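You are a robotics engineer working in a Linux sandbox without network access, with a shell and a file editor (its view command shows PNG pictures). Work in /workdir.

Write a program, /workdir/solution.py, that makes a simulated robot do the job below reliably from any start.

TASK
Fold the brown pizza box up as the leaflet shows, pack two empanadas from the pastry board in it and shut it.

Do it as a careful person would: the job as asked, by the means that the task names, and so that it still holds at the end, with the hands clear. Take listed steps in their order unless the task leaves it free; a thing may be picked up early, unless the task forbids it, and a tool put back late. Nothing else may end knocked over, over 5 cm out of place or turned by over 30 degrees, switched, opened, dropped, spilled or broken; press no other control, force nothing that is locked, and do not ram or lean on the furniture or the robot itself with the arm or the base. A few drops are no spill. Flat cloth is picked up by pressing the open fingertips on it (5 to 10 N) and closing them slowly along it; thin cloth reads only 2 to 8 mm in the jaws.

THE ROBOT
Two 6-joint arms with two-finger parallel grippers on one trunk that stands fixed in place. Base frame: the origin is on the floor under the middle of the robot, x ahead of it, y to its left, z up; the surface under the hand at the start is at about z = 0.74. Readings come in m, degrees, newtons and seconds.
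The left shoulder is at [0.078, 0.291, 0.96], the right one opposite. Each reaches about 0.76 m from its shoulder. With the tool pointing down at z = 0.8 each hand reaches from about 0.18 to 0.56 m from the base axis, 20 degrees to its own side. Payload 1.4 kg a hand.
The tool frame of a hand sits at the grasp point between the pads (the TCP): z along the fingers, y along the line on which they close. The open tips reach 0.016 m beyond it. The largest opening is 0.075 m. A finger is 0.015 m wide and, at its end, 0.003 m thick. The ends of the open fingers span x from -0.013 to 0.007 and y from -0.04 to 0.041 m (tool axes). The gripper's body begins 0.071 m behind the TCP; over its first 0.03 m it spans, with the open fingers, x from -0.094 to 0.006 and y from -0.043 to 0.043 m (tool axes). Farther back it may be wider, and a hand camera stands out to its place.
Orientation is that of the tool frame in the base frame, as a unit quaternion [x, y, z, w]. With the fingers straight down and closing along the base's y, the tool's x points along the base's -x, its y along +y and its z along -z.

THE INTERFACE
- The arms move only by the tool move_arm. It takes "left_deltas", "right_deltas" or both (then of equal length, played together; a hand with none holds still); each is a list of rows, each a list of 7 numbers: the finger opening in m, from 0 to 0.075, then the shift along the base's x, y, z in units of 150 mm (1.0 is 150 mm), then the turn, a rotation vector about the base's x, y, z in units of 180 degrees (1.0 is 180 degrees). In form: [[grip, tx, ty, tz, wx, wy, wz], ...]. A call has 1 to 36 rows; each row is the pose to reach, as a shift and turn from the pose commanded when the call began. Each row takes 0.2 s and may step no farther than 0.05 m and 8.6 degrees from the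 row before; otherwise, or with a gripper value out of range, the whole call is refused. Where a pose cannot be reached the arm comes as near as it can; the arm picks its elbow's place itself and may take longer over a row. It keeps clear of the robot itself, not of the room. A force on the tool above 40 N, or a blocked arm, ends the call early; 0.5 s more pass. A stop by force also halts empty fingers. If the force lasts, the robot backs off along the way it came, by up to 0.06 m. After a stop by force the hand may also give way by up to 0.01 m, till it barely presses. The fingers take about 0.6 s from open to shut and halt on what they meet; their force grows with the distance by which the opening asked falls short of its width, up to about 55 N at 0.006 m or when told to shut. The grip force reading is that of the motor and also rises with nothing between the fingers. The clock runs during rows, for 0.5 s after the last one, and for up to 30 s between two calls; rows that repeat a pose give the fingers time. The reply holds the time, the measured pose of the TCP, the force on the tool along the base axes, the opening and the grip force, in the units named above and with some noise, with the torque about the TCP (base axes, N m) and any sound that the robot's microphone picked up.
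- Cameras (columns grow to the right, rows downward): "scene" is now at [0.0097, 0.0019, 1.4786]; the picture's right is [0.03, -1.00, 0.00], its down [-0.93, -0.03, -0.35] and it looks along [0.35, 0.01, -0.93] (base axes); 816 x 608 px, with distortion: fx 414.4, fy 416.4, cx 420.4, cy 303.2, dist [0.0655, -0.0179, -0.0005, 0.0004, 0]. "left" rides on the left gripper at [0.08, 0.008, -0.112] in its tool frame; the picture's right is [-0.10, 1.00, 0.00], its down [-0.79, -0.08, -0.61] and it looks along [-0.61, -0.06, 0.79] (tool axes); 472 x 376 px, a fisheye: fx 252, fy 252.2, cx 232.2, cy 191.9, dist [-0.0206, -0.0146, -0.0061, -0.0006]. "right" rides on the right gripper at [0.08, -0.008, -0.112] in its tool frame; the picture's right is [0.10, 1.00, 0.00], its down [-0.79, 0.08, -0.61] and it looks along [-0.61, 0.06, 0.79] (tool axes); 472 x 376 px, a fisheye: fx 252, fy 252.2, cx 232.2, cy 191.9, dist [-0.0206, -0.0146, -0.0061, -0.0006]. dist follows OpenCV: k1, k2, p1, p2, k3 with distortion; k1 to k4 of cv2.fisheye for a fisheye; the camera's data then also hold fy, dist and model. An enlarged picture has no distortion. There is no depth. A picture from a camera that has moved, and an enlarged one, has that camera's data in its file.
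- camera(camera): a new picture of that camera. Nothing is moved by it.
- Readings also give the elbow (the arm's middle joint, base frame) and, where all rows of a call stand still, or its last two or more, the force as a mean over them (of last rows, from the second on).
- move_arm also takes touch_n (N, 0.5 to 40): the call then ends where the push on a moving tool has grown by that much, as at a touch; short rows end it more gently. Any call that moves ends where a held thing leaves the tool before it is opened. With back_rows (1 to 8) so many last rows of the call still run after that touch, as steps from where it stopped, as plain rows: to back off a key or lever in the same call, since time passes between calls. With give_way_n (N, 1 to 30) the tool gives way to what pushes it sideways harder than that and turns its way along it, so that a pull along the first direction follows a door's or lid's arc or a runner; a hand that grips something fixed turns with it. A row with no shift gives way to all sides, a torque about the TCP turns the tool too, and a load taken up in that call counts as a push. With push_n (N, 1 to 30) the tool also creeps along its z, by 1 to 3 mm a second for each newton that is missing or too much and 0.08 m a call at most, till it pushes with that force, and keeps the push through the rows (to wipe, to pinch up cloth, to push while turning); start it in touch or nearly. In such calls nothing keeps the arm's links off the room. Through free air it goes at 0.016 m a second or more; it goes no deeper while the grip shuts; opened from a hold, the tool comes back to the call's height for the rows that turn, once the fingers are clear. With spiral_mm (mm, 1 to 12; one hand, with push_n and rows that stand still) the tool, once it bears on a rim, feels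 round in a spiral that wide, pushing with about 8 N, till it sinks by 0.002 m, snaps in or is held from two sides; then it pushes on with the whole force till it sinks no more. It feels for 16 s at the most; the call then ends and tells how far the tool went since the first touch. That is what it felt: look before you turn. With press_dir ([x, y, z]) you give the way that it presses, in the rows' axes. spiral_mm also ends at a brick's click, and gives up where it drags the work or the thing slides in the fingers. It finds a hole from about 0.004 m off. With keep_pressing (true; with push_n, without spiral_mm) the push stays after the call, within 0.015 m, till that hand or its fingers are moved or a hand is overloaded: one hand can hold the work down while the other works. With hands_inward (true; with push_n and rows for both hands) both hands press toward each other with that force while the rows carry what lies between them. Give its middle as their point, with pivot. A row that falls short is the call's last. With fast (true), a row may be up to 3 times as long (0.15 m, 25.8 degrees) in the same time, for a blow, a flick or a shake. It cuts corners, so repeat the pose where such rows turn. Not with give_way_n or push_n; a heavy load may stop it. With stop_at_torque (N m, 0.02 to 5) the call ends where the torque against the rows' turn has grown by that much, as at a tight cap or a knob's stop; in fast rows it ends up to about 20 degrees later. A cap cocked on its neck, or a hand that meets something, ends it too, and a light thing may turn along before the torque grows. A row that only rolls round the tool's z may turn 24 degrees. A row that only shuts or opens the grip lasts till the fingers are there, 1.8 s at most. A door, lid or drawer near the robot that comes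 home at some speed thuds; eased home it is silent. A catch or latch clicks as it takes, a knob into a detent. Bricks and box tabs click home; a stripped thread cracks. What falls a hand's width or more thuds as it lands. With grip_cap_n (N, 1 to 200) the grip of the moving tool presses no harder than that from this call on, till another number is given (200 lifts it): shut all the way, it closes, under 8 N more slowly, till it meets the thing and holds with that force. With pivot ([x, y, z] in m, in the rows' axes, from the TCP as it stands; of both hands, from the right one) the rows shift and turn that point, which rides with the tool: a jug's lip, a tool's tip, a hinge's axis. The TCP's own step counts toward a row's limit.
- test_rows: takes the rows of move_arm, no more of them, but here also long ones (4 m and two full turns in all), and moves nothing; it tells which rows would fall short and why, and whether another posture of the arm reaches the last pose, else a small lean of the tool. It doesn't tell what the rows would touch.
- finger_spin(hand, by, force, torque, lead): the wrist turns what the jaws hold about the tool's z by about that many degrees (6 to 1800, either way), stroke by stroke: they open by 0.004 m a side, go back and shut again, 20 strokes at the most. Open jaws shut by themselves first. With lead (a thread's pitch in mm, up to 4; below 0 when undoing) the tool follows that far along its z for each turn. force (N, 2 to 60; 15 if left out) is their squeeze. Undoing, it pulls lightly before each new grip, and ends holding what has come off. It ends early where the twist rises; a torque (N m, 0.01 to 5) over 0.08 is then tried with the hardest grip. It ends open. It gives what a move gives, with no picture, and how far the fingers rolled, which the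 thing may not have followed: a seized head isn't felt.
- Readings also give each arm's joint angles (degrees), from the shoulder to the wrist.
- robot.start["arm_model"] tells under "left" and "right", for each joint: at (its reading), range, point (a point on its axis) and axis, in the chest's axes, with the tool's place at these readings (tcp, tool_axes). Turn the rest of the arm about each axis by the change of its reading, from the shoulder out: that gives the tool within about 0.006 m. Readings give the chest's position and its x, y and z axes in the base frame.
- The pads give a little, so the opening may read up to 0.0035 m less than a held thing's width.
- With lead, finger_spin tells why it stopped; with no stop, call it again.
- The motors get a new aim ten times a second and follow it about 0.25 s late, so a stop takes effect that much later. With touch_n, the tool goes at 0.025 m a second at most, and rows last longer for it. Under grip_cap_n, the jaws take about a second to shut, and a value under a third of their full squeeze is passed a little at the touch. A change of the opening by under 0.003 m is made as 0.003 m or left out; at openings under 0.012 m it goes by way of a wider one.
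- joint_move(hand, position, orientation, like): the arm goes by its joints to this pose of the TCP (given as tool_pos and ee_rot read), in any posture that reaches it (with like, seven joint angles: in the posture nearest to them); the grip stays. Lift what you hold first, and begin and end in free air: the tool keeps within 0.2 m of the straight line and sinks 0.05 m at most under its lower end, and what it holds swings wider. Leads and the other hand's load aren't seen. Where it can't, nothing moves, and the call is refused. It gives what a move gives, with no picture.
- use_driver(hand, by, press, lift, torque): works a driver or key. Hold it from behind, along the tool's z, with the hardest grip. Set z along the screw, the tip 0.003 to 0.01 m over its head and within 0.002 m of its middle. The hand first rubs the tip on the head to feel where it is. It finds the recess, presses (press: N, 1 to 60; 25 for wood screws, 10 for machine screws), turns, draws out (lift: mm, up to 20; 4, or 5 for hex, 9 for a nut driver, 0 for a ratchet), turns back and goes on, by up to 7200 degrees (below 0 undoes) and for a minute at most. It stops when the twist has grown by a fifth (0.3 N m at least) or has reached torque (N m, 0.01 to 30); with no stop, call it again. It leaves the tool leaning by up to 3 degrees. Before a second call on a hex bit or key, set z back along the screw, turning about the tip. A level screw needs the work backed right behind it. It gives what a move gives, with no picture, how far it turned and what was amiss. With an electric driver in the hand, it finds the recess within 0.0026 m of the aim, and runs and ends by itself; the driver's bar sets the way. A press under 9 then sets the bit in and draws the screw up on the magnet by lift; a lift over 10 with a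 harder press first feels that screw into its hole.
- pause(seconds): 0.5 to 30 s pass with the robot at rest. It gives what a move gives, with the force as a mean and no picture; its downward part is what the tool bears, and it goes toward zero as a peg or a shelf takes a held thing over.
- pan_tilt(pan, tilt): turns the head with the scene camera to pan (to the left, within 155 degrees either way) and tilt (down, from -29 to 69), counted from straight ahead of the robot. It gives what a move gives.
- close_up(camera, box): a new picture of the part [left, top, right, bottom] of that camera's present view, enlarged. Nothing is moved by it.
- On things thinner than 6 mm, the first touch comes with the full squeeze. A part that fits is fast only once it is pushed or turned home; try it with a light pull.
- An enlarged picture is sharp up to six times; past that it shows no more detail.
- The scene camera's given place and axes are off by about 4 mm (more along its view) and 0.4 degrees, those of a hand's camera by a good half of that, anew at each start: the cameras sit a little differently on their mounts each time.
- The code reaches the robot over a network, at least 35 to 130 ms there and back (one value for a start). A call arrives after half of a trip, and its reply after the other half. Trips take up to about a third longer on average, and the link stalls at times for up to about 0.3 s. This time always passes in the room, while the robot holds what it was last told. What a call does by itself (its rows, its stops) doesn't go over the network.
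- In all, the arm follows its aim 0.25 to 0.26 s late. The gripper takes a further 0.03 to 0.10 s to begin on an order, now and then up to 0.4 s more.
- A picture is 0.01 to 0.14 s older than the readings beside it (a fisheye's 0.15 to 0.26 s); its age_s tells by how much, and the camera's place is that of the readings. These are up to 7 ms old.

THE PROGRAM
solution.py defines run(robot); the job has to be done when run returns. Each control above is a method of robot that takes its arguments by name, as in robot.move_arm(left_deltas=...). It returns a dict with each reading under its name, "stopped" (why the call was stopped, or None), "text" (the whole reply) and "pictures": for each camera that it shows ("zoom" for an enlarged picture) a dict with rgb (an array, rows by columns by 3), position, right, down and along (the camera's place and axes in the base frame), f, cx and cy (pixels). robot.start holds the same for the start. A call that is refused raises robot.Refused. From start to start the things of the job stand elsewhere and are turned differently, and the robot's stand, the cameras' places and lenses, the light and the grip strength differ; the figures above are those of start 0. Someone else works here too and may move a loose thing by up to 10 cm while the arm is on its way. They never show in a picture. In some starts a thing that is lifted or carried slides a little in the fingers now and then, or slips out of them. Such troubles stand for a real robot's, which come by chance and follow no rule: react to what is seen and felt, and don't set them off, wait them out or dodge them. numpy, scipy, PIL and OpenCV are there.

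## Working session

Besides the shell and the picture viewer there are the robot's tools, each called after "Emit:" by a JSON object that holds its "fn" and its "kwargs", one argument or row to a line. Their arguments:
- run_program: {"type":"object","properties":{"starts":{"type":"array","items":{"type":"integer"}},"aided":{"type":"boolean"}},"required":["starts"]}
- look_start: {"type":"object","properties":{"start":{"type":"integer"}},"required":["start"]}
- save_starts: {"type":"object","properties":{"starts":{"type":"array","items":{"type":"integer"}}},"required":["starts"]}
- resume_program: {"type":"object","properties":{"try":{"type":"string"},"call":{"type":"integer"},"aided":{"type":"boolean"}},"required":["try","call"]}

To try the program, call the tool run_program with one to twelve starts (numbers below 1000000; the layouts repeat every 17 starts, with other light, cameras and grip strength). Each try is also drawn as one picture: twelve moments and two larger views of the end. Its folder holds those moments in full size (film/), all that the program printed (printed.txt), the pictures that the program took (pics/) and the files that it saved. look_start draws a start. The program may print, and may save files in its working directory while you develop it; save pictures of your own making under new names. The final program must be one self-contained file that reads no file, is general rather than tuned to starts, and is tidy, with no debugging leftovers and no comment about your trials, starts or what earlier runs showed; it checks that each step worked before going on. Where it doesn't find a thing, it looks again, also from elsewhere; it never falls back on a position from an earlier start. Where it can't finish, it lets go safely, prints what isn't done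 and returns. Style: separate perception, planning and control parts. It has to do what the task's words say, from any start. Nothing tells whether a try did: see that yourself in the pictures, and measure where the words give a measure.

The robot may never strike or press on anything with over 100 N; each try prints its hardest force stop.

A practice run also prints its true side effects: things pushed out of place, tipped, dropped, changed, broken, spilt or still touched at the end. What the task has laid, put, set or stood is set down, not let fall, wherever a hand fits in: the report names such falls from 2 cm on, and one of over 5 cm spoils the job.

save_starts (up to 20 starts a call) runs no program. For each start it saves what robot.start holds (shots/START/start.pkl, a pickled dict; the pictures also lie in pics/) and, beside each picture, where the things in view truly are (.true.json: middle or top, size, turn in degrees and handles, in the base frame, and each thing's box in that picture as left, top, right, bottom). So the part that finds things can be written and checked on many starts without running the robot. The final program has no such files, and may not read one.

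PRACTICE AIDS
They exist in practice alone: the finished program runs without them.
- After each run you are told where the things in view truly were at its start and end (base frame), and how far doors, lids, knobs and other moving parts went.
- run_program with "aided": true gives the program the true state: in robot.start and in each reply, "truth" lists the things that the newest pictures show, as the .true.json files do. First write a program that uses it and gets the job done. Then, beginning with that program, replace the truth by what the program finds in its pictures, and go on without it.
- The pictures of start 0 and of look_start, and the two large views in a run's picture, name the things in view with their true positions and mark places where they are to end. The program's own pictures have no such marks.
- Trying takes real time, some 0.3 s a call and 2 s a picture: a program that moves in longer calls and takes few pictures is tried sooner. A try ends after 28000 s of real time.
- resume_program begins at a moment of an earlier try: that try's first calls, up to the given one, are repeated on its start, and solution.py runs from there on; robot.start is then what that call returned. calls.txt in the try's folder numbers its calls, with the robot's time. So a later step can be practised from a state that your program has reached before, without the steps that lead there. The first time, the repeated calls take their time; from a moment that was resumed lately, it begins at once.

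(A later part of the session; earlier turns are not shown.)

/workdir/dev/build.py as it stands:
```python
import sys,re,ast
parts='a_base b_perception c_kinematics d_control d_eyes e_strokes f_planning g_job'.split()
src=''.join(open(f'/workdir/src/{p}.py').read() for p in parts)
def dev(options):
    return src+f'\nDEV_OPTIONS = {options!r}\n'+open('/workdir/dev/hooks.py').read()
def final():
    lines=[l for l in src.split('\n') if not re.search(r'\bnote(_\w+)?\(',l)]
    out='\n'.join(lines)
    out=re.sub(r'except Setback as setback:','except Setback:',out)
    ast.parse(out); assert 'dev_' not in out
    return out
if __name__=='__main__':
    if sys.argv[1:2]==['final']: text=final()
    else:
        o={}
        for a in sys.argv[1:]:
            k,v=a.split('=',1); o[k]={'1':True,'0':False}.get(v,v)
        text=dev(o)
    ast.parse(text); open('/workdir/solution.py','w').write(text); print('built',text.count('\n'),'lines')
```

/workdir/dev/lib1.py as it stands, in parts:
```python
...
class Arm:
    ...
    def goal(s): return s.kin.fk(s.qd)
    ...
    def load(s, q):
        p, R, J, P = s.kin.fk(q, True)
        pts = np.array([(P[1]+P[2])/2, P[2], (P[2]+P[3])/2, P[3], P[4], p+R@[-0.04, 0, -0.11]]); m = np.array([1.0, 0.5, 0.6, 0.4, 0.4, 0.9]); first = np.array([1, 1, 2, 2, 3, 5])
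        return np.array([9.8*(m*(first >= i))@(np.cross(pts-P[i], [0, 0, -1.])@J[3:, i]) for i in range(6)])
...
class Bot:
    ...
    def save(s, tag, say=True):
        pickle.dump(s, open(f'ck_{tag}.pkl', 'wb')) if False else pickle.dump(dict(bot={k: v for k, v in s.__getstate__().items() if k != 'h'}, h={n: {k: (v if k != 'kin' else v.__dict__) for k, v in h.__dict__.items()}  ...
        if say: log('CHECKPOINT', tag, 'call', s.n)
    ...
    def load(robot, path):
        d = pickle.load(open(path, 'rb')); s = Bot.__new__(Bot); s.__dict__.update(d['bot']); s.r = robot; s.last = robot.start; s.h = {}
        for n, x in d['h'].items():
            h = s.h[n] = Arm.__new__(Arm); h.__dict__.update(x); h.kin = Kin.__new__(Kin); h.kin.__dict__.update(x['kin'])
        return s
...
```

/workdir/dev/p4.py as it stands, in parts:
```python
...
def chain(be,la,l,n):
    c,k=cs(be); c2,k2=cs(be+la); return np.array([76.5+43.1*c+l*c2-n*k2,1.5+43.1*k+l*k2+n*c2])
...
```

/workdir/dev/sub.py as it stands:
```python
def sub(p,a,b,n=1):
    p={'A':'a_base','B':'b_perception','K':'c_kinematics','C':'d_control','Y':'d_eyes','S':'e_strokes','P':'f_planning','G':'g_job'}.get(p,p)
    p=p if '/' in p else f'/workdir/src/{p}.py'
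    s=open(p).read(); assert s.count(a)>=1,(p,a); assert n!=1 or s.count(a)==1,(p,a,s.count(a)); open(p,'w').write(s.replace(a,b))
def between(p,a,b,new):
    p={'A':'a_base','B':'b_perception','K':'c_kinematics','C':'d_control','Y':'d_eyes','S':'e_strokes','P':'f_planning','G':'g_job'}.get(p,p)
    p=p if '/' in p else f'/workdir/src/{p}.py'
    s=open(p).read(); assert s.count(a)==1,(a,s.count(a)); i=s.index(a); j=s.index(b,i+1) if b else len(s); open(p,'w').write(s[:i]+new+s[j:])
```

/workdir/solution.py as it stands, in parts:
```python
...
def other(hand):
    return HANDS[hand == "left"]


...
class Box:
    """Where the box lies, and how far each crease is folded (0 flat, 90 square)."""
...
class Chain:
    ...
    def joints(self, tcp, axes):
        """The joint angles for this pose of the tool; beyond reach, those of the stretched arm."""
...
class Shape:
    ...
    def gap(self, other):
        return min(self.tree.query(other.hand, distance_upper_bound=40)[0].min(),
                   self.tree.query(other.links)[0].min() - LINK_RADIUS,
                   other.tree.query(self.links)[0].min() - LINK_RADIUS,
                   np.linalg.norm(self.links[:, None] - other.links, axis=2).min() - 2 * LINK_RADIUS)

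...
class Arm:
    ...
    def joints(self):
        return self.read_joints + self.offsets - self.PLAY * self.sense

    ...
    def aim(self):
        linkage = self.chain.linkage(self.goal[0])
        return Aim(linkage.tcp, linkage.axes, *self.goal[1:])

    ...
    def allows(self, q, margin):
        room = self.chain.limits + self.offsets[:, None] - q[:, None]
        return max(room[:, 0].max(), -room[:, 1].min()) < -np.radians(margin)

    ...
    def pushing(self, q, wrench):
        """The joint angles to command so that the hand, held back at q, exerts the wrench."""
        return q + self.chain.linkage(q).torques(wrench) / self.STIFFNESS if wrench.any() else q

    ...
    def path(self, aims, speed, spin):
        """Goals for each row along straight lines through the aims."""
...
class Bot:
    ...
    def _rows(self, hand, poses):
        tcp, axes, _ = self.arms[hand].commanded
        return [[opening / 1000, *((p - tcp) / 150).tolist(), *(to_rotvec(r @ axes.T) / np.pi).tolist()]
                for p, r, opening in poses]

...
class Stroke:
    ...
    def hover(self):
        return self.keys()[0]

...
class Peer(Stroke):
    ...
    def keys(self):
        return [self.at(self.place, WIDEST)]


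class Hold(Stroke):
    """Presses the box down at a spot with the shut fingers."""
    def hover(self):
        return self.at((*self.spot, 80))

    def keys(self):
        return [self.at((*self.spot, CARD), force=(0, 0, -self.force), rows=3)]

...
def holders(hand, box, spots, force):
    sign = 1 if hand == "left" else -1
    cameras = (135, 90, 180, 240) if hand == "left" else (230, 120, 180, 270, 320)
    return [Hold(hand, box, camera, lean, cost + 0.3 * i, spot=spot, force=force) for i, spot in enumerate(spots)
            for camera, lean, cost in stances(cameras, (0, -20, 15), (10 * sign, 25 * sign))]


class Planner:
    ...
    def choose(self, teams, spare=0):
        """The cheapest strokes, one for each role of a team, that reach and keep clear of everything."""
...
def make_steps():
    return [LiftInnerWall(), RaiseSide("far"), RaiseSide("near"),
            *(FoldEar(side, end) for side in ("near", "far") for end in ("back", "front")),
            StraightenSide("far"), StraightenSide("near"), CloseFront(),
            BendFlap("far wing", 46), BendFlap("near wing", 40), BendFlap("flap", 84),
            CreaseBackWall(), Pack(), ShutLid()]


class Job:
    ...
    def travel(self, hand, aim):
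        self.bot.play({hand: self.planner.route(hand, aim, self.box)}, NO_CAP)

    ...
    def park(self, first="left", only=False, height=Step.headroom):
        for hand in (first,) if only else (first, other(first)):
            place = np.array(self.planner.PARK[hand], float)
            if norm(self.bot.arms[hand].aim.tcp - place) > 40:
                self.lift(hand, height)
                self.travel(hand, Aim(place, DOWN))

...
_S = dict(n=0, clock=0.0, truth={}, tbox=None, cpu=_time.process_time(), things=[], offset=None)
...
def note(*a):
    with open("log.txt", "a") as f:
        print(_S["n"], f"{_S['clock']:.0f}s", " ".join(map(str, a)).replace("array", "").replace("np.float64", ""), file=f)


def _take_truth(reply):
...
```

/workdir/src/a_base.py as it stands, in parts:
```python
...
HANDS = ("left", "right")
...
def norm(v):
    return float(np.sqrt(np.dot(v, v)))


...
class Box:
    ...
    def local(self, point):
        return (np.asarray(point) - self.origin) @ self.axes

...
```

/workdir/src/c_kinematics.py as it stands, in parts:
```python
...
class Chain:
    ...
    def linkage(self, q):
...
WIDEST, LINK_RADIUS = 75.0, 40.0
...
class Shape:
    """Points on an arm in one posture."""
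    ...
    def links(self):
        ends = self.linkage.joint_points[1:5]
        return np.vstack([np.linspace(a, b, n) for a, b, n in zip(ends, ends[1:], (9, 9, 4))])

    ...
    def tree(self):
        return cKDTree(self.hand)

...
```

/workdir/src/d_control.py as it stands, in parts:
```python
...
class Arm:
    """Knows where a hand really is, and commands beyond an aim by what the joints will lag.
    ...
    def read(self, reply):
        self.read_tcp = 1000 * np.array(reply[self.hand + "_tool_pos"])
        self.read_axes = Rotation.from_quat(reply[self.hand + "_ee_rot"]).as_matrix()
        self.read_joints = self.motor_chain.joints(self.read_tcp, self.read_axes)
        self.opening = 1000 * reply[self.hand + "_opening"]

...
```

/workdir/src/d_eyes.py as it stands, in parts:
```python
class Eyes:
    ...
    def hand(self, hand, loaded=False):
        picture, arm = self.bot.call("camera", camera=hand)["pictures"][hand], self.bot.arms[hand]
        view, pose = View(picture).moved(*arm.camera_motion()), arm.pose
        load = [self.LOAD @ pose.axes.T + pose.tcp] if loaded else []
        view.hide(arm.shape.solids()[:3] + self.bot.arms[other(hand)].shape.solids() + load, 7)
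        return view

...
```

```bash
cd /workdir && cat > dev/fit2.py <<'E'
exec(open('/workdir/dev/env.py').read())
import re
out,start=pickle.load(open('/workdir/runs/073_start16/probe.pkl','rb'))
arms={h:Arm(h,start) for h in HANDS}
def shp(o,h,i): return Shape(arms[h].chain.linkage(o['q'][h][i]),o['opening'][h])
def parts(a,b):
    return (a.tree.query(b.hand)[0].min(), a.tree.query(b.links)[0].min()-LINK_RADIUS, b.tree.query(a.links)[0].min()-LINK_RADIUS, np.linalg.norm(a.links[:,None]-b.links,axis=2).min()-2*LINK_RADIUS)
free=[]
for o in out:
    if len(o['q'])<2: continue
    t=o['text']
    if 'other arm' in t:
        m=re.findall(r'(\w+) hand would fall short: row (\d+)[^(]*\(row \d+: ([^;]*); short by ([\d.]+)',t)
        i=int(m[0][1])-1
        a,b=shp(o,'left',i),shp(o,'right',i)
        d,j=a.tree.query(b.hand); k=d.argmin()
        print(o['kinds'],[(x[0][0],x[1],x[2][-9:],x[3]) for x in m],np.round(parts(a,b)),'L',np.round(a.local[j[k]]),'R',np.round(b.local[k]))
    elif 'every' in t:
        free.append(np.min([parts(shp(o,'left',i),shp(o,'right',i)) for i in (26,28,30,32,34)],0))
free=np.array(free); print(np.percentile(free,[0,5,25,50,75],axis=0))
E
python3 dev/fit2.py; python3 dev/lg.py '072*' | cut -c1-260 | grep -n "short" | head -30; grep -h "TEXT" runs/072*/log.txt | grep short | cut -c1-230 | head -20
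```

```text
['EarFold', 'Hold'] [('l', '8', 'other arm', '0.009')] [38. 93. 17.  7.] L [   6.  -43. -101.] R [-94.  11. -71.]
['Sweep', 'Hold'] [('r', '8', 'other arm', '0.014')] [ 69. 141.  21.  52.] L [103. -28. -98.] R [-94. -43. -71.]
['Hook', 'Guide'] [('l', '8', 'other arm', '0.015'), ('r', '8', 'other arm', '0.01')] [64. 81. 51. 52.] L [103.  28. -98.] R [   6.  -43. -101.]
['EarFold', 'Hold'] [('l', '8', 'other arm', '0.034'), ('r', '8', 'other arm', '0.026')] [ 80. 149.  27.  -6.] L [  91.  -28. -140.] R [-94. -43. -71.]
['Hook', 'Guide'] [('l', '8', 'other arm', '0.011'), ('r', '8', 'other arm', '0.016')] [20. 79. 18. 36.] L [ 103.   28. -140.] R [  6. -43. -81.]
['EarFold', 'Hold'] [('l', '8', 'other arm', '0.018'), ('r', '8', 'other arm', '0.045')] [ 88. 141.  12.  14.] L [ -51.  -41. -130.] R [-94. -43. -71.]
['Hook', 'Guide'] [('l', '8', 'other arm', '0.005')] [49. 98. 49. 90.] L [ 103.   28. -119.] R [-16. -43. -71.]
['Hook', 'Guide'] [('l', '7', 'other arm', '0.017'), ('r', '7', 'other arm', '0.011')] [  3. -14.  82.  82.] L [  91.    6. -140.] R [ -86.   -0. -154.]
['RaiseLid', 'Hold'] [('l', '8', 'other arm', '0.011'), ('r', '8', 'other arm', '0.021')] [ 18.  24. 129. 147.] L [103.  28. -98.] R [ -51.   41. -142.]
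['EarFold', 'Hold'] [('r', '9', 'other arm', '0.023')] [ 13.  19. 119. 121.] L [103.  28. -98.] R [ -83.  -15. -142.]
['Hook', 'Guide'] [('l', '8', 'other arm', '0.045'), ('r', '7', 'other arm', '0.017')] [42. 44. 63. 79.] L [103.  28. -98.] R [ -36.  -41. -166.]
['EarFold', 'Hold'] [('l', '8', 'other arm', '0.039'), ('r', '8', 'other arm', '0.033')] [111. 177.  39.  45.] L [  55.  -28. -140.] R [-94.  43. -71.]
['EarFold', 'Hold'] [('l', '7', 'other arm', '0.056'), ('r', '8', 'other arm', '0.056')] [ 2. 49. 20.  2.] L [  6. -43. -81.] R [-83. -22. -71.]
['Hook', 'Guide'] [('l', '8', 'other arm', '0.022'), ('r', '8', 'other arm', '0.036')] [80. 93. 11. 16.] L [103.  28. -98.] R [  55.  -28. -119.]
['RaiseLid', 'Hold'] [('r', '9', 'other arm', '0.061')] [ 59.  68. 145. 141.] L [-4.  5.  8.] R [-94.  43. -71.]
['Hook', 'Guide'] [('l', '7', 'other arm', '0.011'), ('r', '7', 'other arm', '0.02')] [  5.  -8. 108. 103.] L [ 91. -28. -98.] R [ -83.  -15. -190.]
[[  0.2 -26.9 -23.3 -21.6]
 [  0.4 -18.3 -15.1  -2.6]
 [  0.8   4.8  21.1  35.6]
 [  1.4  27.2  41.   61.9]
 [  1.8  43.3  67.3  90.5]]
14:241 straighten far side: StraightenL+HoldR STOP@247 SB@247(K straighten the far side a row fell short) FS:80/78;
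22:353 bend lid's far wing up: CurlL FW:26/29; STOP@359 SB@359(end the lid's far wing up a row fell short) lost@362 FW:45/39!;
23:365 bend lid's far wing up: RELOC@367[385 90 5] STOP@370 SB@370(end the lid's far wing up a row fell short) STOP@371 SB@371( 760s SETBACK in recovery a row fell short) lost@374 FW:42/39;
43:147 raise far side: SweepL+HoldR STOP@167 SB@167(ETBACK raise the far side a row fell short) STOP@168 SB@168( 322s SETBACK in recovery a row fell short) lost@173 FS:86/? FFE:-4/? FBE:-4/-4;
60:120 raise near side: SweepR+HoldL STOP@124 SB@124(TBACK raise the near side a row fell short) STOP@125 SB@125( 248s SETBACK in recovery a row fell short) lost@129 NS:14/14 NFE:0/? NBE:0/0;
63:150 raise near side: SweepR+HoldL STOP@165 SB@165(TBACK raise the near side a row fell short) lost@170 NS:56/56 NFE:0/? NBE:-0/1;
91:184 raise near side: RELOC@186[385 240 5] lost@195 FirstLiftL NS:8/0! NFE:-4/0 NBE:0/0; STOP@205 SB@205(TBACK raise the near side a row fell short) NS:0/0 NFE:-4/? NBE:-0/0;
94:231 raise near side: SweepR+HoldL STOP@252 SB@252(TBACK raise the near side a row fell short) NS:87/89 NFE:-36/? NBE:-35/-36;
106:124 raise near side: SweepR+HoldL STOP@138 SB@138(TBACK raise the near side a row fell short) STOP@139 SB@139( 261s SETBACK in recovery a row fell short) STOP@140 SB@140( 262s SETBACK in recovery a row fell short) STOP@141 SB@141( 262s SETBACK in recovery a ro
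108:154 raise near side: SweepR+HoldL STOP@165 SB@165(TBACK raise the near side a row fell short) STOP@166 SB@166( 307s SETBACK in recovery a row fell short) STOP@167 SB@167( 308s SETBACK in recovery a row fell short) STOP@168 SB@168( 309s SETBACK in recovery a ro
247 514s TEXT left hand out of reach, approached as far as the arm can: row 3 (row 3: the arm would meet the other arm; short by 0.008 m and 1.0 degrees)
359 744s TEXT left hand out of reach, approached as far as the arm can: row 10 (row 10: the arm would meet the robot's body; short by 0.008 m and 1.0 degrees)
370 759s TEXT left hand out of reach, approached as far as the arm can: row 2 (row 2: the arm would meet the robot's body; short by 0.006 m and 0.0 degrees)
371 760s TEXT left hand out of reach, approached as far as the arm can: row 1 (row 1: the arm would meet the robot's body; short by 0.009 m and 1.0 degrees)
167 322s TEXT left hand out of reach, approached as far as the arm can: row 2 (row 2: the arm would meet the other arm; short by 0.003 m and 1.0 degrees)
168 322s TEXT left hand out of reach, approached as far as the arm can: row 1 (row 1: the arm would meet the other arm; short by 0.014 m and 2.0 degrees)
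124 247s TEXT right hand out of reach, approached as far as the arm can: row 15 (row 15: the arm would meet the other arm; short by 0.01 m and 1.0 degrees)
125 248s TEXT left hand out of reach, approached as far as the arm can: row 1 (row 1: the arm would meet the other arm; short by 0.017 m and 1.0 degrees)
165 324s TEXT right hand out of reach, approached as far as the arm can: row 2 (row 2: the arm would meet the other arm; short by 0.008 m and 1.0 degrees)
205 393s TEXT left hand out of reach, approached as far as the arm can: row 5 (row 5: the arm would meet the robot's body; short by 0.014 m and 3.0 degrees)
252 474s TEXT right hand out of reach, approached as far as the arm can: row 11 (row 11: the arm would meet the other arm; short by 0.011 m and 0.0 degrees)
138 260s TEXT right hand out of reach, approached as far as the arm can: row 2 (row 2: the arm would meet the other arm; short by 0.004 m and 1.0 degrees)
139 261s TEXT left hand out of reach, approached as far as the arm can: row 4 (row 4: the arm would meet the other arm; short by 0.015 m and 1.0 degrees)
140 262s TEXT right hand out of reach, approached as far as the arm can: row 1 (row 1: the arm would meet the other arm; short by 0.005 m and 1.0 degrees)
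141 262s TEXT left hand out of reach, approached as far as the arm can: row 1 (row 1: the arm would meet the other arm; short by 0.018 m and 2.0 degrees)
165 306s TEXT right hand out of reach, approached as far as the arm can: row 1 (row 1: the arm would meet the other arm; short by 0.003 m and 0.0 degrees)
166 307s TEXT left hand out of reach, approached as far as the arm can: row 1 (row 1: the arm would meet the other arm; short by 0.012 m and 1.0 degrees)
167 308s TEXT right hand out of reach, approached as far as the arm can: row 1 (row 1: the arm would meet the other arm; short by 0.008 m and 1.0 degrees)
168 309s TEXT left hand out of reach, approached as far as the arm can: row 1 (row 1: the arm would meet the other arm; short by 0.018 m and 3.0 degrees)
169 309s TEXT right hand out of reach, approached as far as the arm can: row 1 (row 1: the arm would meet the other arm; short by 0.024 m and 3.0 degrees)
```

```bash
cd /workdir && cat > dev/fit3.py <<'E'
exec(open('/workdir/dev/env.py').read())
import re,collections
out,start=pickle.load(open('/workdir/runs/073_start16/probe.pkl','rb'))
arms={h:Arm(h,start) for h in HANDS}
print(collections.Counter(o['text'] for o in out if 'fall short' not in o['text']))
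for o in [o for o in out if 'other arm' in o['text']][:5]:
    print(o['text'][:600])
    for h in HANDS: print('  ',h,[np.round(arms[h].chain.linkage(o['q'][h][i]).tcp).astype(int).tolist() for i in (5,6,7,8,34)], np.degrees(o['q'][h][7]).round())
o=[o for o in out if len(o['q'])==2 and 'every' in o['text']]
for o in o[:4]:
    print(o['kinds'])
    for h in HANDS: print('  ',h,[np.round(arms[h].chain.linkage(o['q'][h][i]).tcp).astype(int).tolist() for i in (6,7,8,20,34)])
E
python3 dev/fit3.py; sed -n '/short clock/p' runs/073_start16/log.txt | head -2 | cut -c380-
```

```text
Counter({'every row is in reach': 424})
left hand would fall short: row 8 (row 8: the arm would meet the other arm; short by 0.009 m and 1.0 degrees; another posture of the arm reaches the last pose)
   left [[457, 247, 891], [465, 191, 866], [463, 133, 840], [463, 133, 840], [416, 112, 840]] [-29.  53.  47.  83.   7. -44.]
   right [[410, -49, 887], [375, 40, 868], [319, 122, 849], [319, 122, 759], [367, 143, 759]] [ 58.  42.  64.  56. -13. -60.]
right hand would fall short: row 8 (row 8: the arm would meet the other arm; short by 0.014 m and 1.0 degrees; another posture of the arm reaches the last pose)
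   left [[394, 334, 892], [406, 305, 870], [413, 275, 847], [413, 275, 757], [371, 244, 757]] [ -3.  50.  55.  92.  -6. -14.]
   right [[397, 30, 909], [332, 126, 894], [239, 207, 879], [239, 207, 789], [280, 238, 789]] [70. 45. 54. 51.  2.  3.]
left hand would fall short: row 8 (row 8: the arm would meet the other arm; short by 0.015 m and 1.0 degrees; another posture of the arm reaches the last pose)
right hand would fall short: row 8 (row 8: the arm would meet the other arm; short by 0.01 m and 1.0 degrees; another posture of the arm reaches the last pose)
   left [[435, 122, 959], [427, 48, 949], [406, -26, 937], [406, -26, 847], [354, -30, 847]] [-37.  47.  35.  93.  -3.  75.]
   right [[349, -94, 932], [311, -26, 925], [257, 35, 919], [257, 35, 829], [309, 39, 829]] [ 65.  17.  86.  56. -10.   7.]
left hand would fall short: row 8, 9 (row 8: the arm would meet the other arm; short by 0.034 m and 4.0 degrees; another posture of the arm reaches the last pose)
right hand would fall short: row 8, 9 (row 8: the arm would meet the other arm; short by 0.026 m and 2.0 degrees; another posture of the arm reaches the last pose)
   left [[520, 249, 892], [541, 188, 871], [552, 122, 849], [552, 122, 759], [500, 114, 759]] [-21.  49.  51.  58.  -7. -35.]
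   right [[427, -32, 905], [382, 60, 882], [313, 142, 857], [313, 142, 767], [365, 150, 767]] [ 65.  58.  33.  76. -19. -18.]
left hand would fall short: row 8 (row 8: the arm would meet the other arm; short by 0.011 m and 1.0 degrees; another posture of the arm reaches the last pose)
right hand would fall short: row 8 (row 8: the arm would meet the other arm; short by 0.016 m and 2.0 degrees; another posture of the arm reaches the last pose)
   left [[433, 218, 932], [445, 164, 920], [449, 107, 906], [449, 107, 906], [405, 80, 906]] [-20.  38.  57.  81.  -4.  62.]
   right [[423, -41, 973], [383, 51, 971], [319, 136, 970], [319, 136, 880], [363, 163, 880]] [62. 33. 53. 61. -5. 13.]
['FrontWall', 'Hold']
   left [[445, 273, 873], [455, 230, 849], [455, 230, 759], [452, 206, 759], [449, 179, 759]]
   right [[454, -50, 908], [430, 33, 892], [430, 33, 802], [433, 57, 802], [435, 85, 802]]
['Sweep', 'Hold']
   left [[385, 229, 863], [383, 188, 849], [383, 188, 759], [373, 166, 759], [360, 141, 759]]
   right [[327, -39, 875], [279, 19, 864], [279, 19, 774], [290, 41, 774], [303, 66, 774]]
['FrontWall', 'Hold']
   left [[465, 128, 869], [457, 65, 847], [457, 65, 757], [461, 41, 757], [467, 14, 757]]
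   right [[496, -123, 937], [492, -49, 928], [492, -49, 838], [488, -25, 838], [482, 2, 838]]
['Hook', 'Guide']
   left [[456, 108, 948], [452, 43, 939], [452, 43, 849], [428, 41, 849], [400, 38, 849]]
   right [[353, 23, 924], [292, 99, 918], [292, 99, 828], [316, 101, 828], [344, 104, 828]]
s the arm can: row 4 (row 4: the arm would meet the other arm; short by  [351.1  23.2 900.2] [ 349.8 -129.3  898.2]
```

```bash
cd /workdir
cat > dev/fit4.py <<'E'
exec(open('/workdir/dev/env.py').read())
import re,collections
out,start=pickle.load(open('/workdir/runs/073_start16/probe.pkl','rb'))
arms={h:Arm(h,start) for h in HANDS}
n=0
for o in out:
    for h,rows,i,why,by in re.findall(r'(\w+) hand would fall short: row ([\d, ]+)\(row (\d+): ([^;]*); short by ([\d.]+)',o['text']):
        i=int(i)-1
        if 'body' in why and i>9:
            s=Shape(arms[h].chain.linkage(o['q'][h][i]),o['opening'][h]); L=s.linkage
            low=s.hand[(s.hand[:,2]>850)&(s.hand[:,2]<975)]; k=low[:,0].argmin() if len(low) else None
            n+=1
            if n<45: print(h[0],i,by,'shelf',round(min(s.shelf_gap,999)),'tcp',L.tcp.round(),'minx',low[k].round() if k is not None else None,'wrist',L.joint_points[4].round(),'q',np.degrees(o['q'][h][i]).round())
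E
python3 dev/fit4.py | sed 's/\. / /g; s/  */ /g'
```

```text
r 29 0.003 shelf -5 tcp [261 -60 759.] minx [ 142 -141 860.] wrist [ 276 -106 924.] q [ 42 23 123 11 12 -12.]
r 34 0.006 shelf -28 tcp [220 100 756.] minx [141 26 852.] wrist [300 32 892.] q [ 54 46 90 26 30 -34.]
r 23 0.006 shelf 19 tcp [298 -14 759.] minx [150 2 851.] wrist [273 -37 928.] q [ 51 30 109 25 -16 -70.]
l 33 0.006 shelf -20 tcp [205 258 758.] minx [156 240 855.] wrist [200 274 929.] q [-11 -0 151 28 10 95.]
l 32 0.005 shelf -21 tcp [213 174 759.] minx [155 135 863.] wrist [222 203 928.] q [-31 8 142 24 -24 -76.]
r 21 0.003 shelf 53 tcp [270 101 756.] minx [150 21 857.] wrist [296 7 898.] q [ 52 41 102 3 17 -44.]
r 20 0.003 shelf 31 tcp [295 -92 758.] minx [ 151 -124 854.] wrist [ 285 -165 913.] q [ 31 22 133 -5 12 -32.]
l 33 0.005 shelf -24 tcp [297 3 774.] minx [153 22 873.] wrist [283 78 928.] q [-45 25 120 2 -3 50.]
l 32 0.005 shelf -20 tcp [231 92 759.] minx [134 195 852.] wrist [204 100 929.] q [-54 15 134 8 3 -11.]
r 34 0.005 shelf -25 tcp [202 110 759.] minx [147 -12 852.] wrist [196 80 928.] q [70 39 93 23 3 7.]
r 33 0.006 shelf -19 tcp [263 136 755.] minx [157 42 855.] wrist [303 23 878.] q [ 53 47 97 -0 23 -63.]
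r 31 0.007 shelf -10 tcp [243 -12 759.] minx [152 31 863.] wrist [211 -2 928.] q [ 63 30 108 32 1 57.]
r 34 0.006 shelf -21 tcp [230 19 759.] minx [154 32 857.] wrist [227 -28 924.] q [ 58 27 116 16 20 61.]
l 32 0.004 shelf -18 tcp [243 73 759.] minx [140 171 863.] wrist [270 118 922.] q [-41 22 125 14 -17 4.]
r 34 0.004 shelf -25 tcp [213 -48 758.] minx [152 -99 940.] wrist [197 -96 923.] q [ 56 17 137 -5 8 11.]
l 23 0.004 shelf 20 tcp [279 172 758.] minx [182 228 855.] wrist [245 210 923.] q [-26 11 146 -8 -9 -8.]
l 30 0.005 shelf -5 tcp [191 259 773.] minx [148 188 850.] wrist [245 181 916.] q [-33 24 126 56 -2 -70.]
l 33 0.004 shelf -17 tcp [174 264 774.] minx [142 241 856.] wrist [245 235 928.] q [-19 18 131 59 16 98.]
l 33 0.006 shelf -20 tcp [217 328 759.] minx [156 262 855.] wrist [214 314 931.] q [ 5 3 147 33 -9 -109.]
l 30 0.006 shelf -13 tcp [190 389 773.] minx [142 309 860.] wrist [246 328 924.] q [ 8 17 135 52 10 -112.]
l 31 0.004 shelf 13 tcp [206 240 871.] minx [106 267 972.] wrist [ 258 252 1035.] q [-14 -9 125 65 -10 -7.]
r 34 0.005 shelf -24 tcp [200 91 764.] minx [151 51 853.] wrist [196 64 933.] q [69 36 97 23 5 11.]
r 33 0.005 shelf -20 tcp [267 56 756.] minx [155 -37 855.] wrist [302 -43 892.] q [ 47 38 110 4 21 -57.]
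r 31 0.003 shelf -10 tcp [192 110 766.] minx [152 -20 856.] wrist [217 63 930.] q [67 37 97 19 16 3.]
l 32 0.004 shelf -20 tcp [208 322 758.] minx [153 390 850.] wrist [201 307 929.] q [ 3 -2 153 23 19 80.]
r 33 0.004 shelf -17 tcp [233 5 759.] minx [155 0 857.] wrist [240 -41 924.] q [ 55 27 115 23 25 77.]
l 24 0.004 shelf -6 tcp [282 50 759.] minx [149 98 863.] wrist [289 101 922.] q [-41 25 121 10 -8 27.]
r 19 0.004 shelf 71 tcp [283 79 755.] minx [163 8 852.] wrist [293 -34 884.] q [ 49 40 113 -14 17 -52.]
l 34 0.005 shelf -26 tcp [189 253 755.] minx [151 221 891.] wrist [226 367 879.] q [ 22 28 138 34 -22 47.]
r 34 0.007 shelf -28 tcp [202 127 764.] minx [131 3 854.] wrist [193 101 933.] q [72 41 87 28 0 0.]
r 27 0.004 shelf 9 tcp [301 153 758.] minx [155 155 852.] wrist [272 87 914.] q [ 61 47 82 24 -12 -82.]
r 33 0.004 shelf -23 tcp [199 165 764.] minx [152 205 854.] wrist [197 138 933.] q [73 48 74 34 5 11.]
r 32 0.006 shelf -19 tcp [278 88 755.] minx [154 19 855.] wrist [293 -30 878.] q [ 49 41 111 -11 17 -70.]
l 30 0.003 shelf 24 tcp [299 121 759.] minx [155 81 851.] wrist [271 139 928.] q [-37 19 128 16 14 65.]
l 30 0.006 shelf -12 tcp [271 200 759.] minx [144 262 863.] wrist [283 250 922.] q [-13 15 136 14 -20 -7.]
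r 29 0.005 shelf -1 tcp [252 102 759.] minx [154 122 863.] wrist [218 104 928.] q [69 47 77 47 3 65.]
r 33 0.004 shelf -25 tcp [254 1 789.] minx [152 50 878.] wrist [202 21 951.] q [ 66 29 102 39 -7 55.]
l 30 0.005 shelf -11 tcp [199 278 755.] minx [165 376 851.] wrist [208 397 879.] q [ 33 27 139 32 -23 49.]
l 34 0.006 shelf -25 tcp [184 166 757.] minx [152 101 883.] wrist [230 244 903.] q [-18 17 142 29 -16 90.]
r 34 0.004 shelf -28 tcp [166 115 774.] minx [137 112 851.] wrist [242 127 928.] q [67 55 61 64 28 19.]
l 32 0.004 shelf -19 tcp [170 291 774.] minx [141 303 859.] wrist [244 294 929.] q [ -2 14 136 52 -16 -76.]
r 34 0.004 shelf -23 tcp [276 -61 788.] minx [ 154 -137 888.] wrist [ 298 -180 910.] q [ 27 23 133 -8 35 -35.]
l 23 0.006 shelf 21 tcp [296 252 759.] minx [150 224 851.] wrist [270 272 928.] q [ -7 10 142 5 2 32.]
l 32 0.004 shelf -16 tcp [219 108 759.] minx [140 217 852.] wrist [206 136 928.] q [-48 11 141 4 -7 -16.]
```

```bash
cd /workdir && cat > dev/probe2.py <<'E'
class _Free:
    def clear_of(s,*a): return True
    def on_table(s,*a): return True
def run(robot):
    _S["robot"]=robot; _take_truth(robot.start)
    rng=np.random.default_rng(5); job=Job(robot); job.park(); bot=job.bot; P=job.planner; P.surroundings=_Free()
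    needs,angles=[],{}
    for step in make_steps():
        needs+=[(step.teams,{**angles,**stage}) for stage in step.stages]; angles={**angles,**step.result}
    def asked(hand,aim,shift=np.zeros(3)):
        arm=bot.arms[hand]; q=arm.chain.joints(aim.tcp+shift,aim.axes)
        return arm.pushing(q,aim.wrench) if arm.allows(q,2) and arm.allows(arm.pushing(q,aim.wrench),2) else None
    def rows(hand,qs,opening):
        L=[bot.arms[hand].chain.linkage(q) for q in qs]
        return bot._rows(hand,[(l.tcp,l.axes,float(np.clip(opening,0,75))) for l in L])
    def shape(hand,q,opening): return Shape(bot.arms[hand].chain.linkage(q),opening)
    def lead(hand,q,n): a=bot.arms[hand].goal[0]; return [a+t*(q-a) for t in np.arange(1,n+1)/n]
    out=[]
    def sample(pair):
        while True:
            teams,ang=needs[rng.integers(len(needs))]; box=Box((rng.uniform(300,470),rng.uniform(0,240),740),rng.uniform(-25,35),ang)
            T=teams(box); team=T[rng.integers(len(T))]
            if len(team)==2 or not pair: break
        strokes=[role[rng.integers(len(role))] for role in team]; keys=[s.keys() for s in strokes]; k=rng.integers(len(keys[0]))
        return {s.hand:K[min(k,len(K)-1)] for s,K in zip(strokes,keys)},[type(s).__name__ for s in strokes]
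    def approach(h,aim,way,gap,far,near):
        d=200
        while d>-200:
            q=asked(h,aim,d*way)
            if q is not None and gap(shape(h,q,aim.opening))<near: break
            d-=10
        if d in(200,-200): return None
        qs=[asked(h,aim,x*way) for x in d+far-7*np.arange(24)]
        while qs and qs[0] is None: qs.pop(0)
        qs=list(itertools.takewhile(lambda q:q is not None,qs))
        return qs if len(qs)>=14 else None
    def ask(R,**info):
        try: text=robot.test_rows(**{h+'_deltas':rows(h,*r) for h,r in R.items()})['text']
        except robot.Refused as e: note('refused',e); return
        out.append(dict(q={h:r[0] for h,r in R.items()},opening={h:r[1] for h,r in R.items()},text=text,**info))
    def way_from(h,a,b):
        w=a-b; w[2]=0; w=w/norm(w)+(0.7 if h=='left' else -0.7)*Y+rng.normal(0,0.35,3); return w/norm(w)
    while len(out)<900:
        aims,kinds=sample(True); h=HANDS[rng.integers(2)]; g=other(h); qg=asked(g,aims[g])
        if qg is None: continue
        still=shape(g,qg,aims[g].opening)
        if still.shelf_gap<20: continue
        qs=approach(h,aims[h],way_from(h,aims[h].tcp,aims[g].tcp),still.gap,130,10)
        if not qs: continue
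        ask({g:(lead(g,qg,5)+[qg]*(6+len(qs)),aims[g].opening),h:([bot.arms[h].goal[0]]*4+lead(h,qs[0],7)+qs,aims[h].opening)},kinds=kinds,mover=h,part='A')
    while len(out)<1200:
        aims,kinds=sample(False); h=list(aims)[rng.integers(len(aims))]; w=X+rng.normal(0,0.4,3); w/=norm(w)
        qs=approach(h,aims[h],w,lambda s:min(s.shelf_gap,s.hand[:,0].min()-110),110,0)
        if qs: ask({h:(lead(h,qs[0],11)+qs,aims[h].opening)},kinds=kinds,mover=h,part='C')
    box=Box((*_S['tbox'][:2],740),_S['tbox'][2]); job.box=box
    hold=Hold('right',box,230,(0,-10),0,spot=(0,-15),force=24); job.travel('right',hold.hover()); hold.run(bot); arm=bot.arms['right']
    qc=arm.chain.joints(*arm.commanded[:2]); qm=arm.read_joints; still=shape('right',qm,0)
    while len(out)<1400:
        aims,kinds=sample(True); h='left'
        qs=approach(h,aims[h],way_from(h,aims[h].tcp,arm.read_tcp),still.gap,130,10)
        if qs: ask({h:(lead(h,qs[0],11)+qs,aims[h].opening)},kinds=kinds,mover=h,part='B',qc=qc,qm=qm)
    job.park()
    _pickle.dump((out,{k:v for k,v in robot.start.items() if k!='pictures'}),open('probe.pkl','wb'))
E
python3 dev/build.py views=0 && cat dev/probe2.py >> solution.py && cat > /tmp/dryp.py <<'E'
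import sys,os,pickle,time
os.chdir('/tmp'); src=open('/workdir/solution.py').read().replace('<900','<15').replace('<1200','<25').replace('<1400','<30'); exec(src)
class R:
    start=pickle.load(open('/workdir/runs/073_start16/probe.pkl','rb'))[1]
    class Refused(Exception): pass
    def test_rows(s,**k):
        assert len({len(v) for v in k.values()})==1 and len(list(k.values())[0])<=36; return {'text':'ok'}
    def move_arm(s,**k): return {'text':'','stopped':None}
t=time.time(); Job.park=lambda *a,**k:None; Job.travel=lambda *a:None; Hold.run=lambda *a:None; run(R()); print('ok',time.time()-t)
E
python3 /tmp/dryp.py
```

```text
built 2600 lines
ok 1.3457341194152832
```

Emit:
{"fn": "run_program", "kwargs": {
  "starts": [16],
  "aided": true
}}

```text
start 16: the program crashed; ended at 223 s after 1202 calls; force stops 0; side effects: none; picture: runs/074_start16/film.png
truly, at the start (base frame, m): brown pizza box middle [0.387, 0.152, 0.741], turned -6.0 degrees; empanada middle [0.333, -0.188, 0.769], turned 117.0 degrees; brown pizza box inside top [0.387, 0.153, 0.743], turned -6.0 degrees; empanada middle [0.41, -0.136, 0.769], turned 129.0 degrees; pastry board middle [0.372, -0.162, 0.747], turned 124.0 degrees; brown pizza box left side middle [0.285, 0.163, 0.741], turned to 0.0 degrees (shut 90.0, open 0.0); brown pizza box left front ear middle [0.274, 0.063, 0.741], turned to -0.0 degrees (shut 90.0, open 0.0); brown pizza box front wall middle [0.377, 0.054, 0.741], turned to -0.0 degrees (shut 90.0, open 0.0); brown pizza box wall top middle [0.374, 0.029, 0.741], turned to -0.0 degrees (shut 90.0, open 0.0); brown pizza box inner wall middle [0.372, 0.005, 0.741], turned to 0.0 degrees (shut 90.0, open 0.0); brown pizza box left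 back ear middle [0.295, 0.26, 0.741], turned to 0.0 degrees (shut 90.0, open 0.0); brown pizza box back wall middle [0.398, 0.249, 0.741], turned to -0.0 degrees (shut 90.0, open 0.0); brown pizza box right side middle [0.49, 0.141, 0.741], turned to 0.0 degrees (shut 90.0, open 0.0); brown pizza box right front ear middle [0.479, 0.041, 0.741], turned to -0.0 degrees (shut 90.0, open 0.0); brown pizza box right back ear middle [0.5, 0.238, 0.741], turned to 0.0 degrees (shut 90.0, open 0.0); brown pizza box left lid wing middle [0.315, 0.354, 0.741], turned to 0.0 degrees (shut 90.0, open 0.0)
truly, at the end (base frame, m): brown pizza box middle [0.387, 0.152, 0.741], turned -6.0 degrees; empanada middle [0.333, -0.188, 0.769], turned 117.0 degrees; brown pizza box inside top [0.387, 0.153, 0.743], turned -6.0 degrees; empanada middle [0.41, -0.136, 0.769], turned 129.0 degrees; new sieve middle [0.36, -0.46, 0.786], turned -90.0 degrees; ring nut middle [0.26, -0.49, 0.75], turned 180.0 degrees; brown pizza box left lid wing middle [0.315, 0.354, 0.741], turned to 0.0 degrees (shut 90.0, open 0.0); brown pizza box lid flap middle [0.417, 0.43, 0.741], turned to 0.0 degrees (shut 90.0, open 0.0); rusty sieve middle [0.47, -0.38, 0.786], turned -90.0 degrees; brown pizza box lid middle [0.408, 0.342, 0.741], turned to 0.0 degrees (shut 90.0, open 0.0); brown pizza box left back ear middle [0.295, 0.26, 0.741], turned to 0.0 degrees (shut 90.0, open 0.0); brown pizza box back wall middle [0.398, 0.249, 0.741], turned to -0.0 degrees (shut 90.0, open 0.0); brown pizza box right lid wing middle [0.501, 0.335, 0.741], turned to 0.0 degrees (shut 90.0, open 0.0); brown pizza box left side middle [0.285, 0.163, 0.741], turned to 0.0 degrees (shut 90.0, open 0.0); pastry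 board middle [0.372, -0.162, 0.747], turned 124.0 degrees; brown pizza box right back ear middle [0.5, 0.238, 0.741], turned to 0.0 degrees (shut 90.0, open 0.0)
truly, parts that move: brown pizza box left side turns from 90 (shut) to 0 (open) degrees: 0 at the start, 0 to 0 on the way, 0 at the end; brown pizza box left front ear turns from 90 (shut) to 0 (open) degrees: -0 at the start, -0 to -0 on the way, -0 at the end; brown pizza box front wall turns from 90 (shut) to 0 (open) degrees: -0 at the start, -0 to -0 on the way, -0 at the end; brown pizza box wall top turns from 90 (shut) to 0 (open) degrees: -0 at the start, -0 to -0 on the way, -0 at the end; brown pizza box inner wall turns from 90 (shut) to 0 (open) degrees: 0 at the start, 0 to 0 on the way, 0 at the end; brown pizza box left back ear turns from 90 (shut) to 0 (open) degrees: 0 at the start, 0 to 0 on the way, 0 at the end; brown pizza box back wall turns from 90 (shut) to 0 (open) degrees: -0 at the start, -0 to -0 on the way, -0 at the end; brown pizza box right side turns from 90 (shut) to 0 (open) degrees: 0 at the start, 0 to 0 on the way, 0 at the end
Traceback (most recent call last):
  File "solution.py", line 2656, in run
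    hold=Hold('right',box,230,(0,-10),0,spot=(0,-15),force=24); job.travel('right',hold.hover()); hold.run(bot); arm=bot.arms['right']
                                                                ~~~~~~~~~~^^^^^^^^^^^^^^^^^^^^^^
  File "solution.py", line 2364, in travel
    self.bot.play({hand: self.planner.route(hand, aim, self.box)}, NO_CAP)
                         ~~~~~~~~~~~~~~~~~~^^^^^^^^^^^^^^^^^^^^^
  File "solution.py", line 1844, in route
    raise Setback(f"the {hand} hand cannot reach")
<run_path>.Setback: the right hand cannot reach
```

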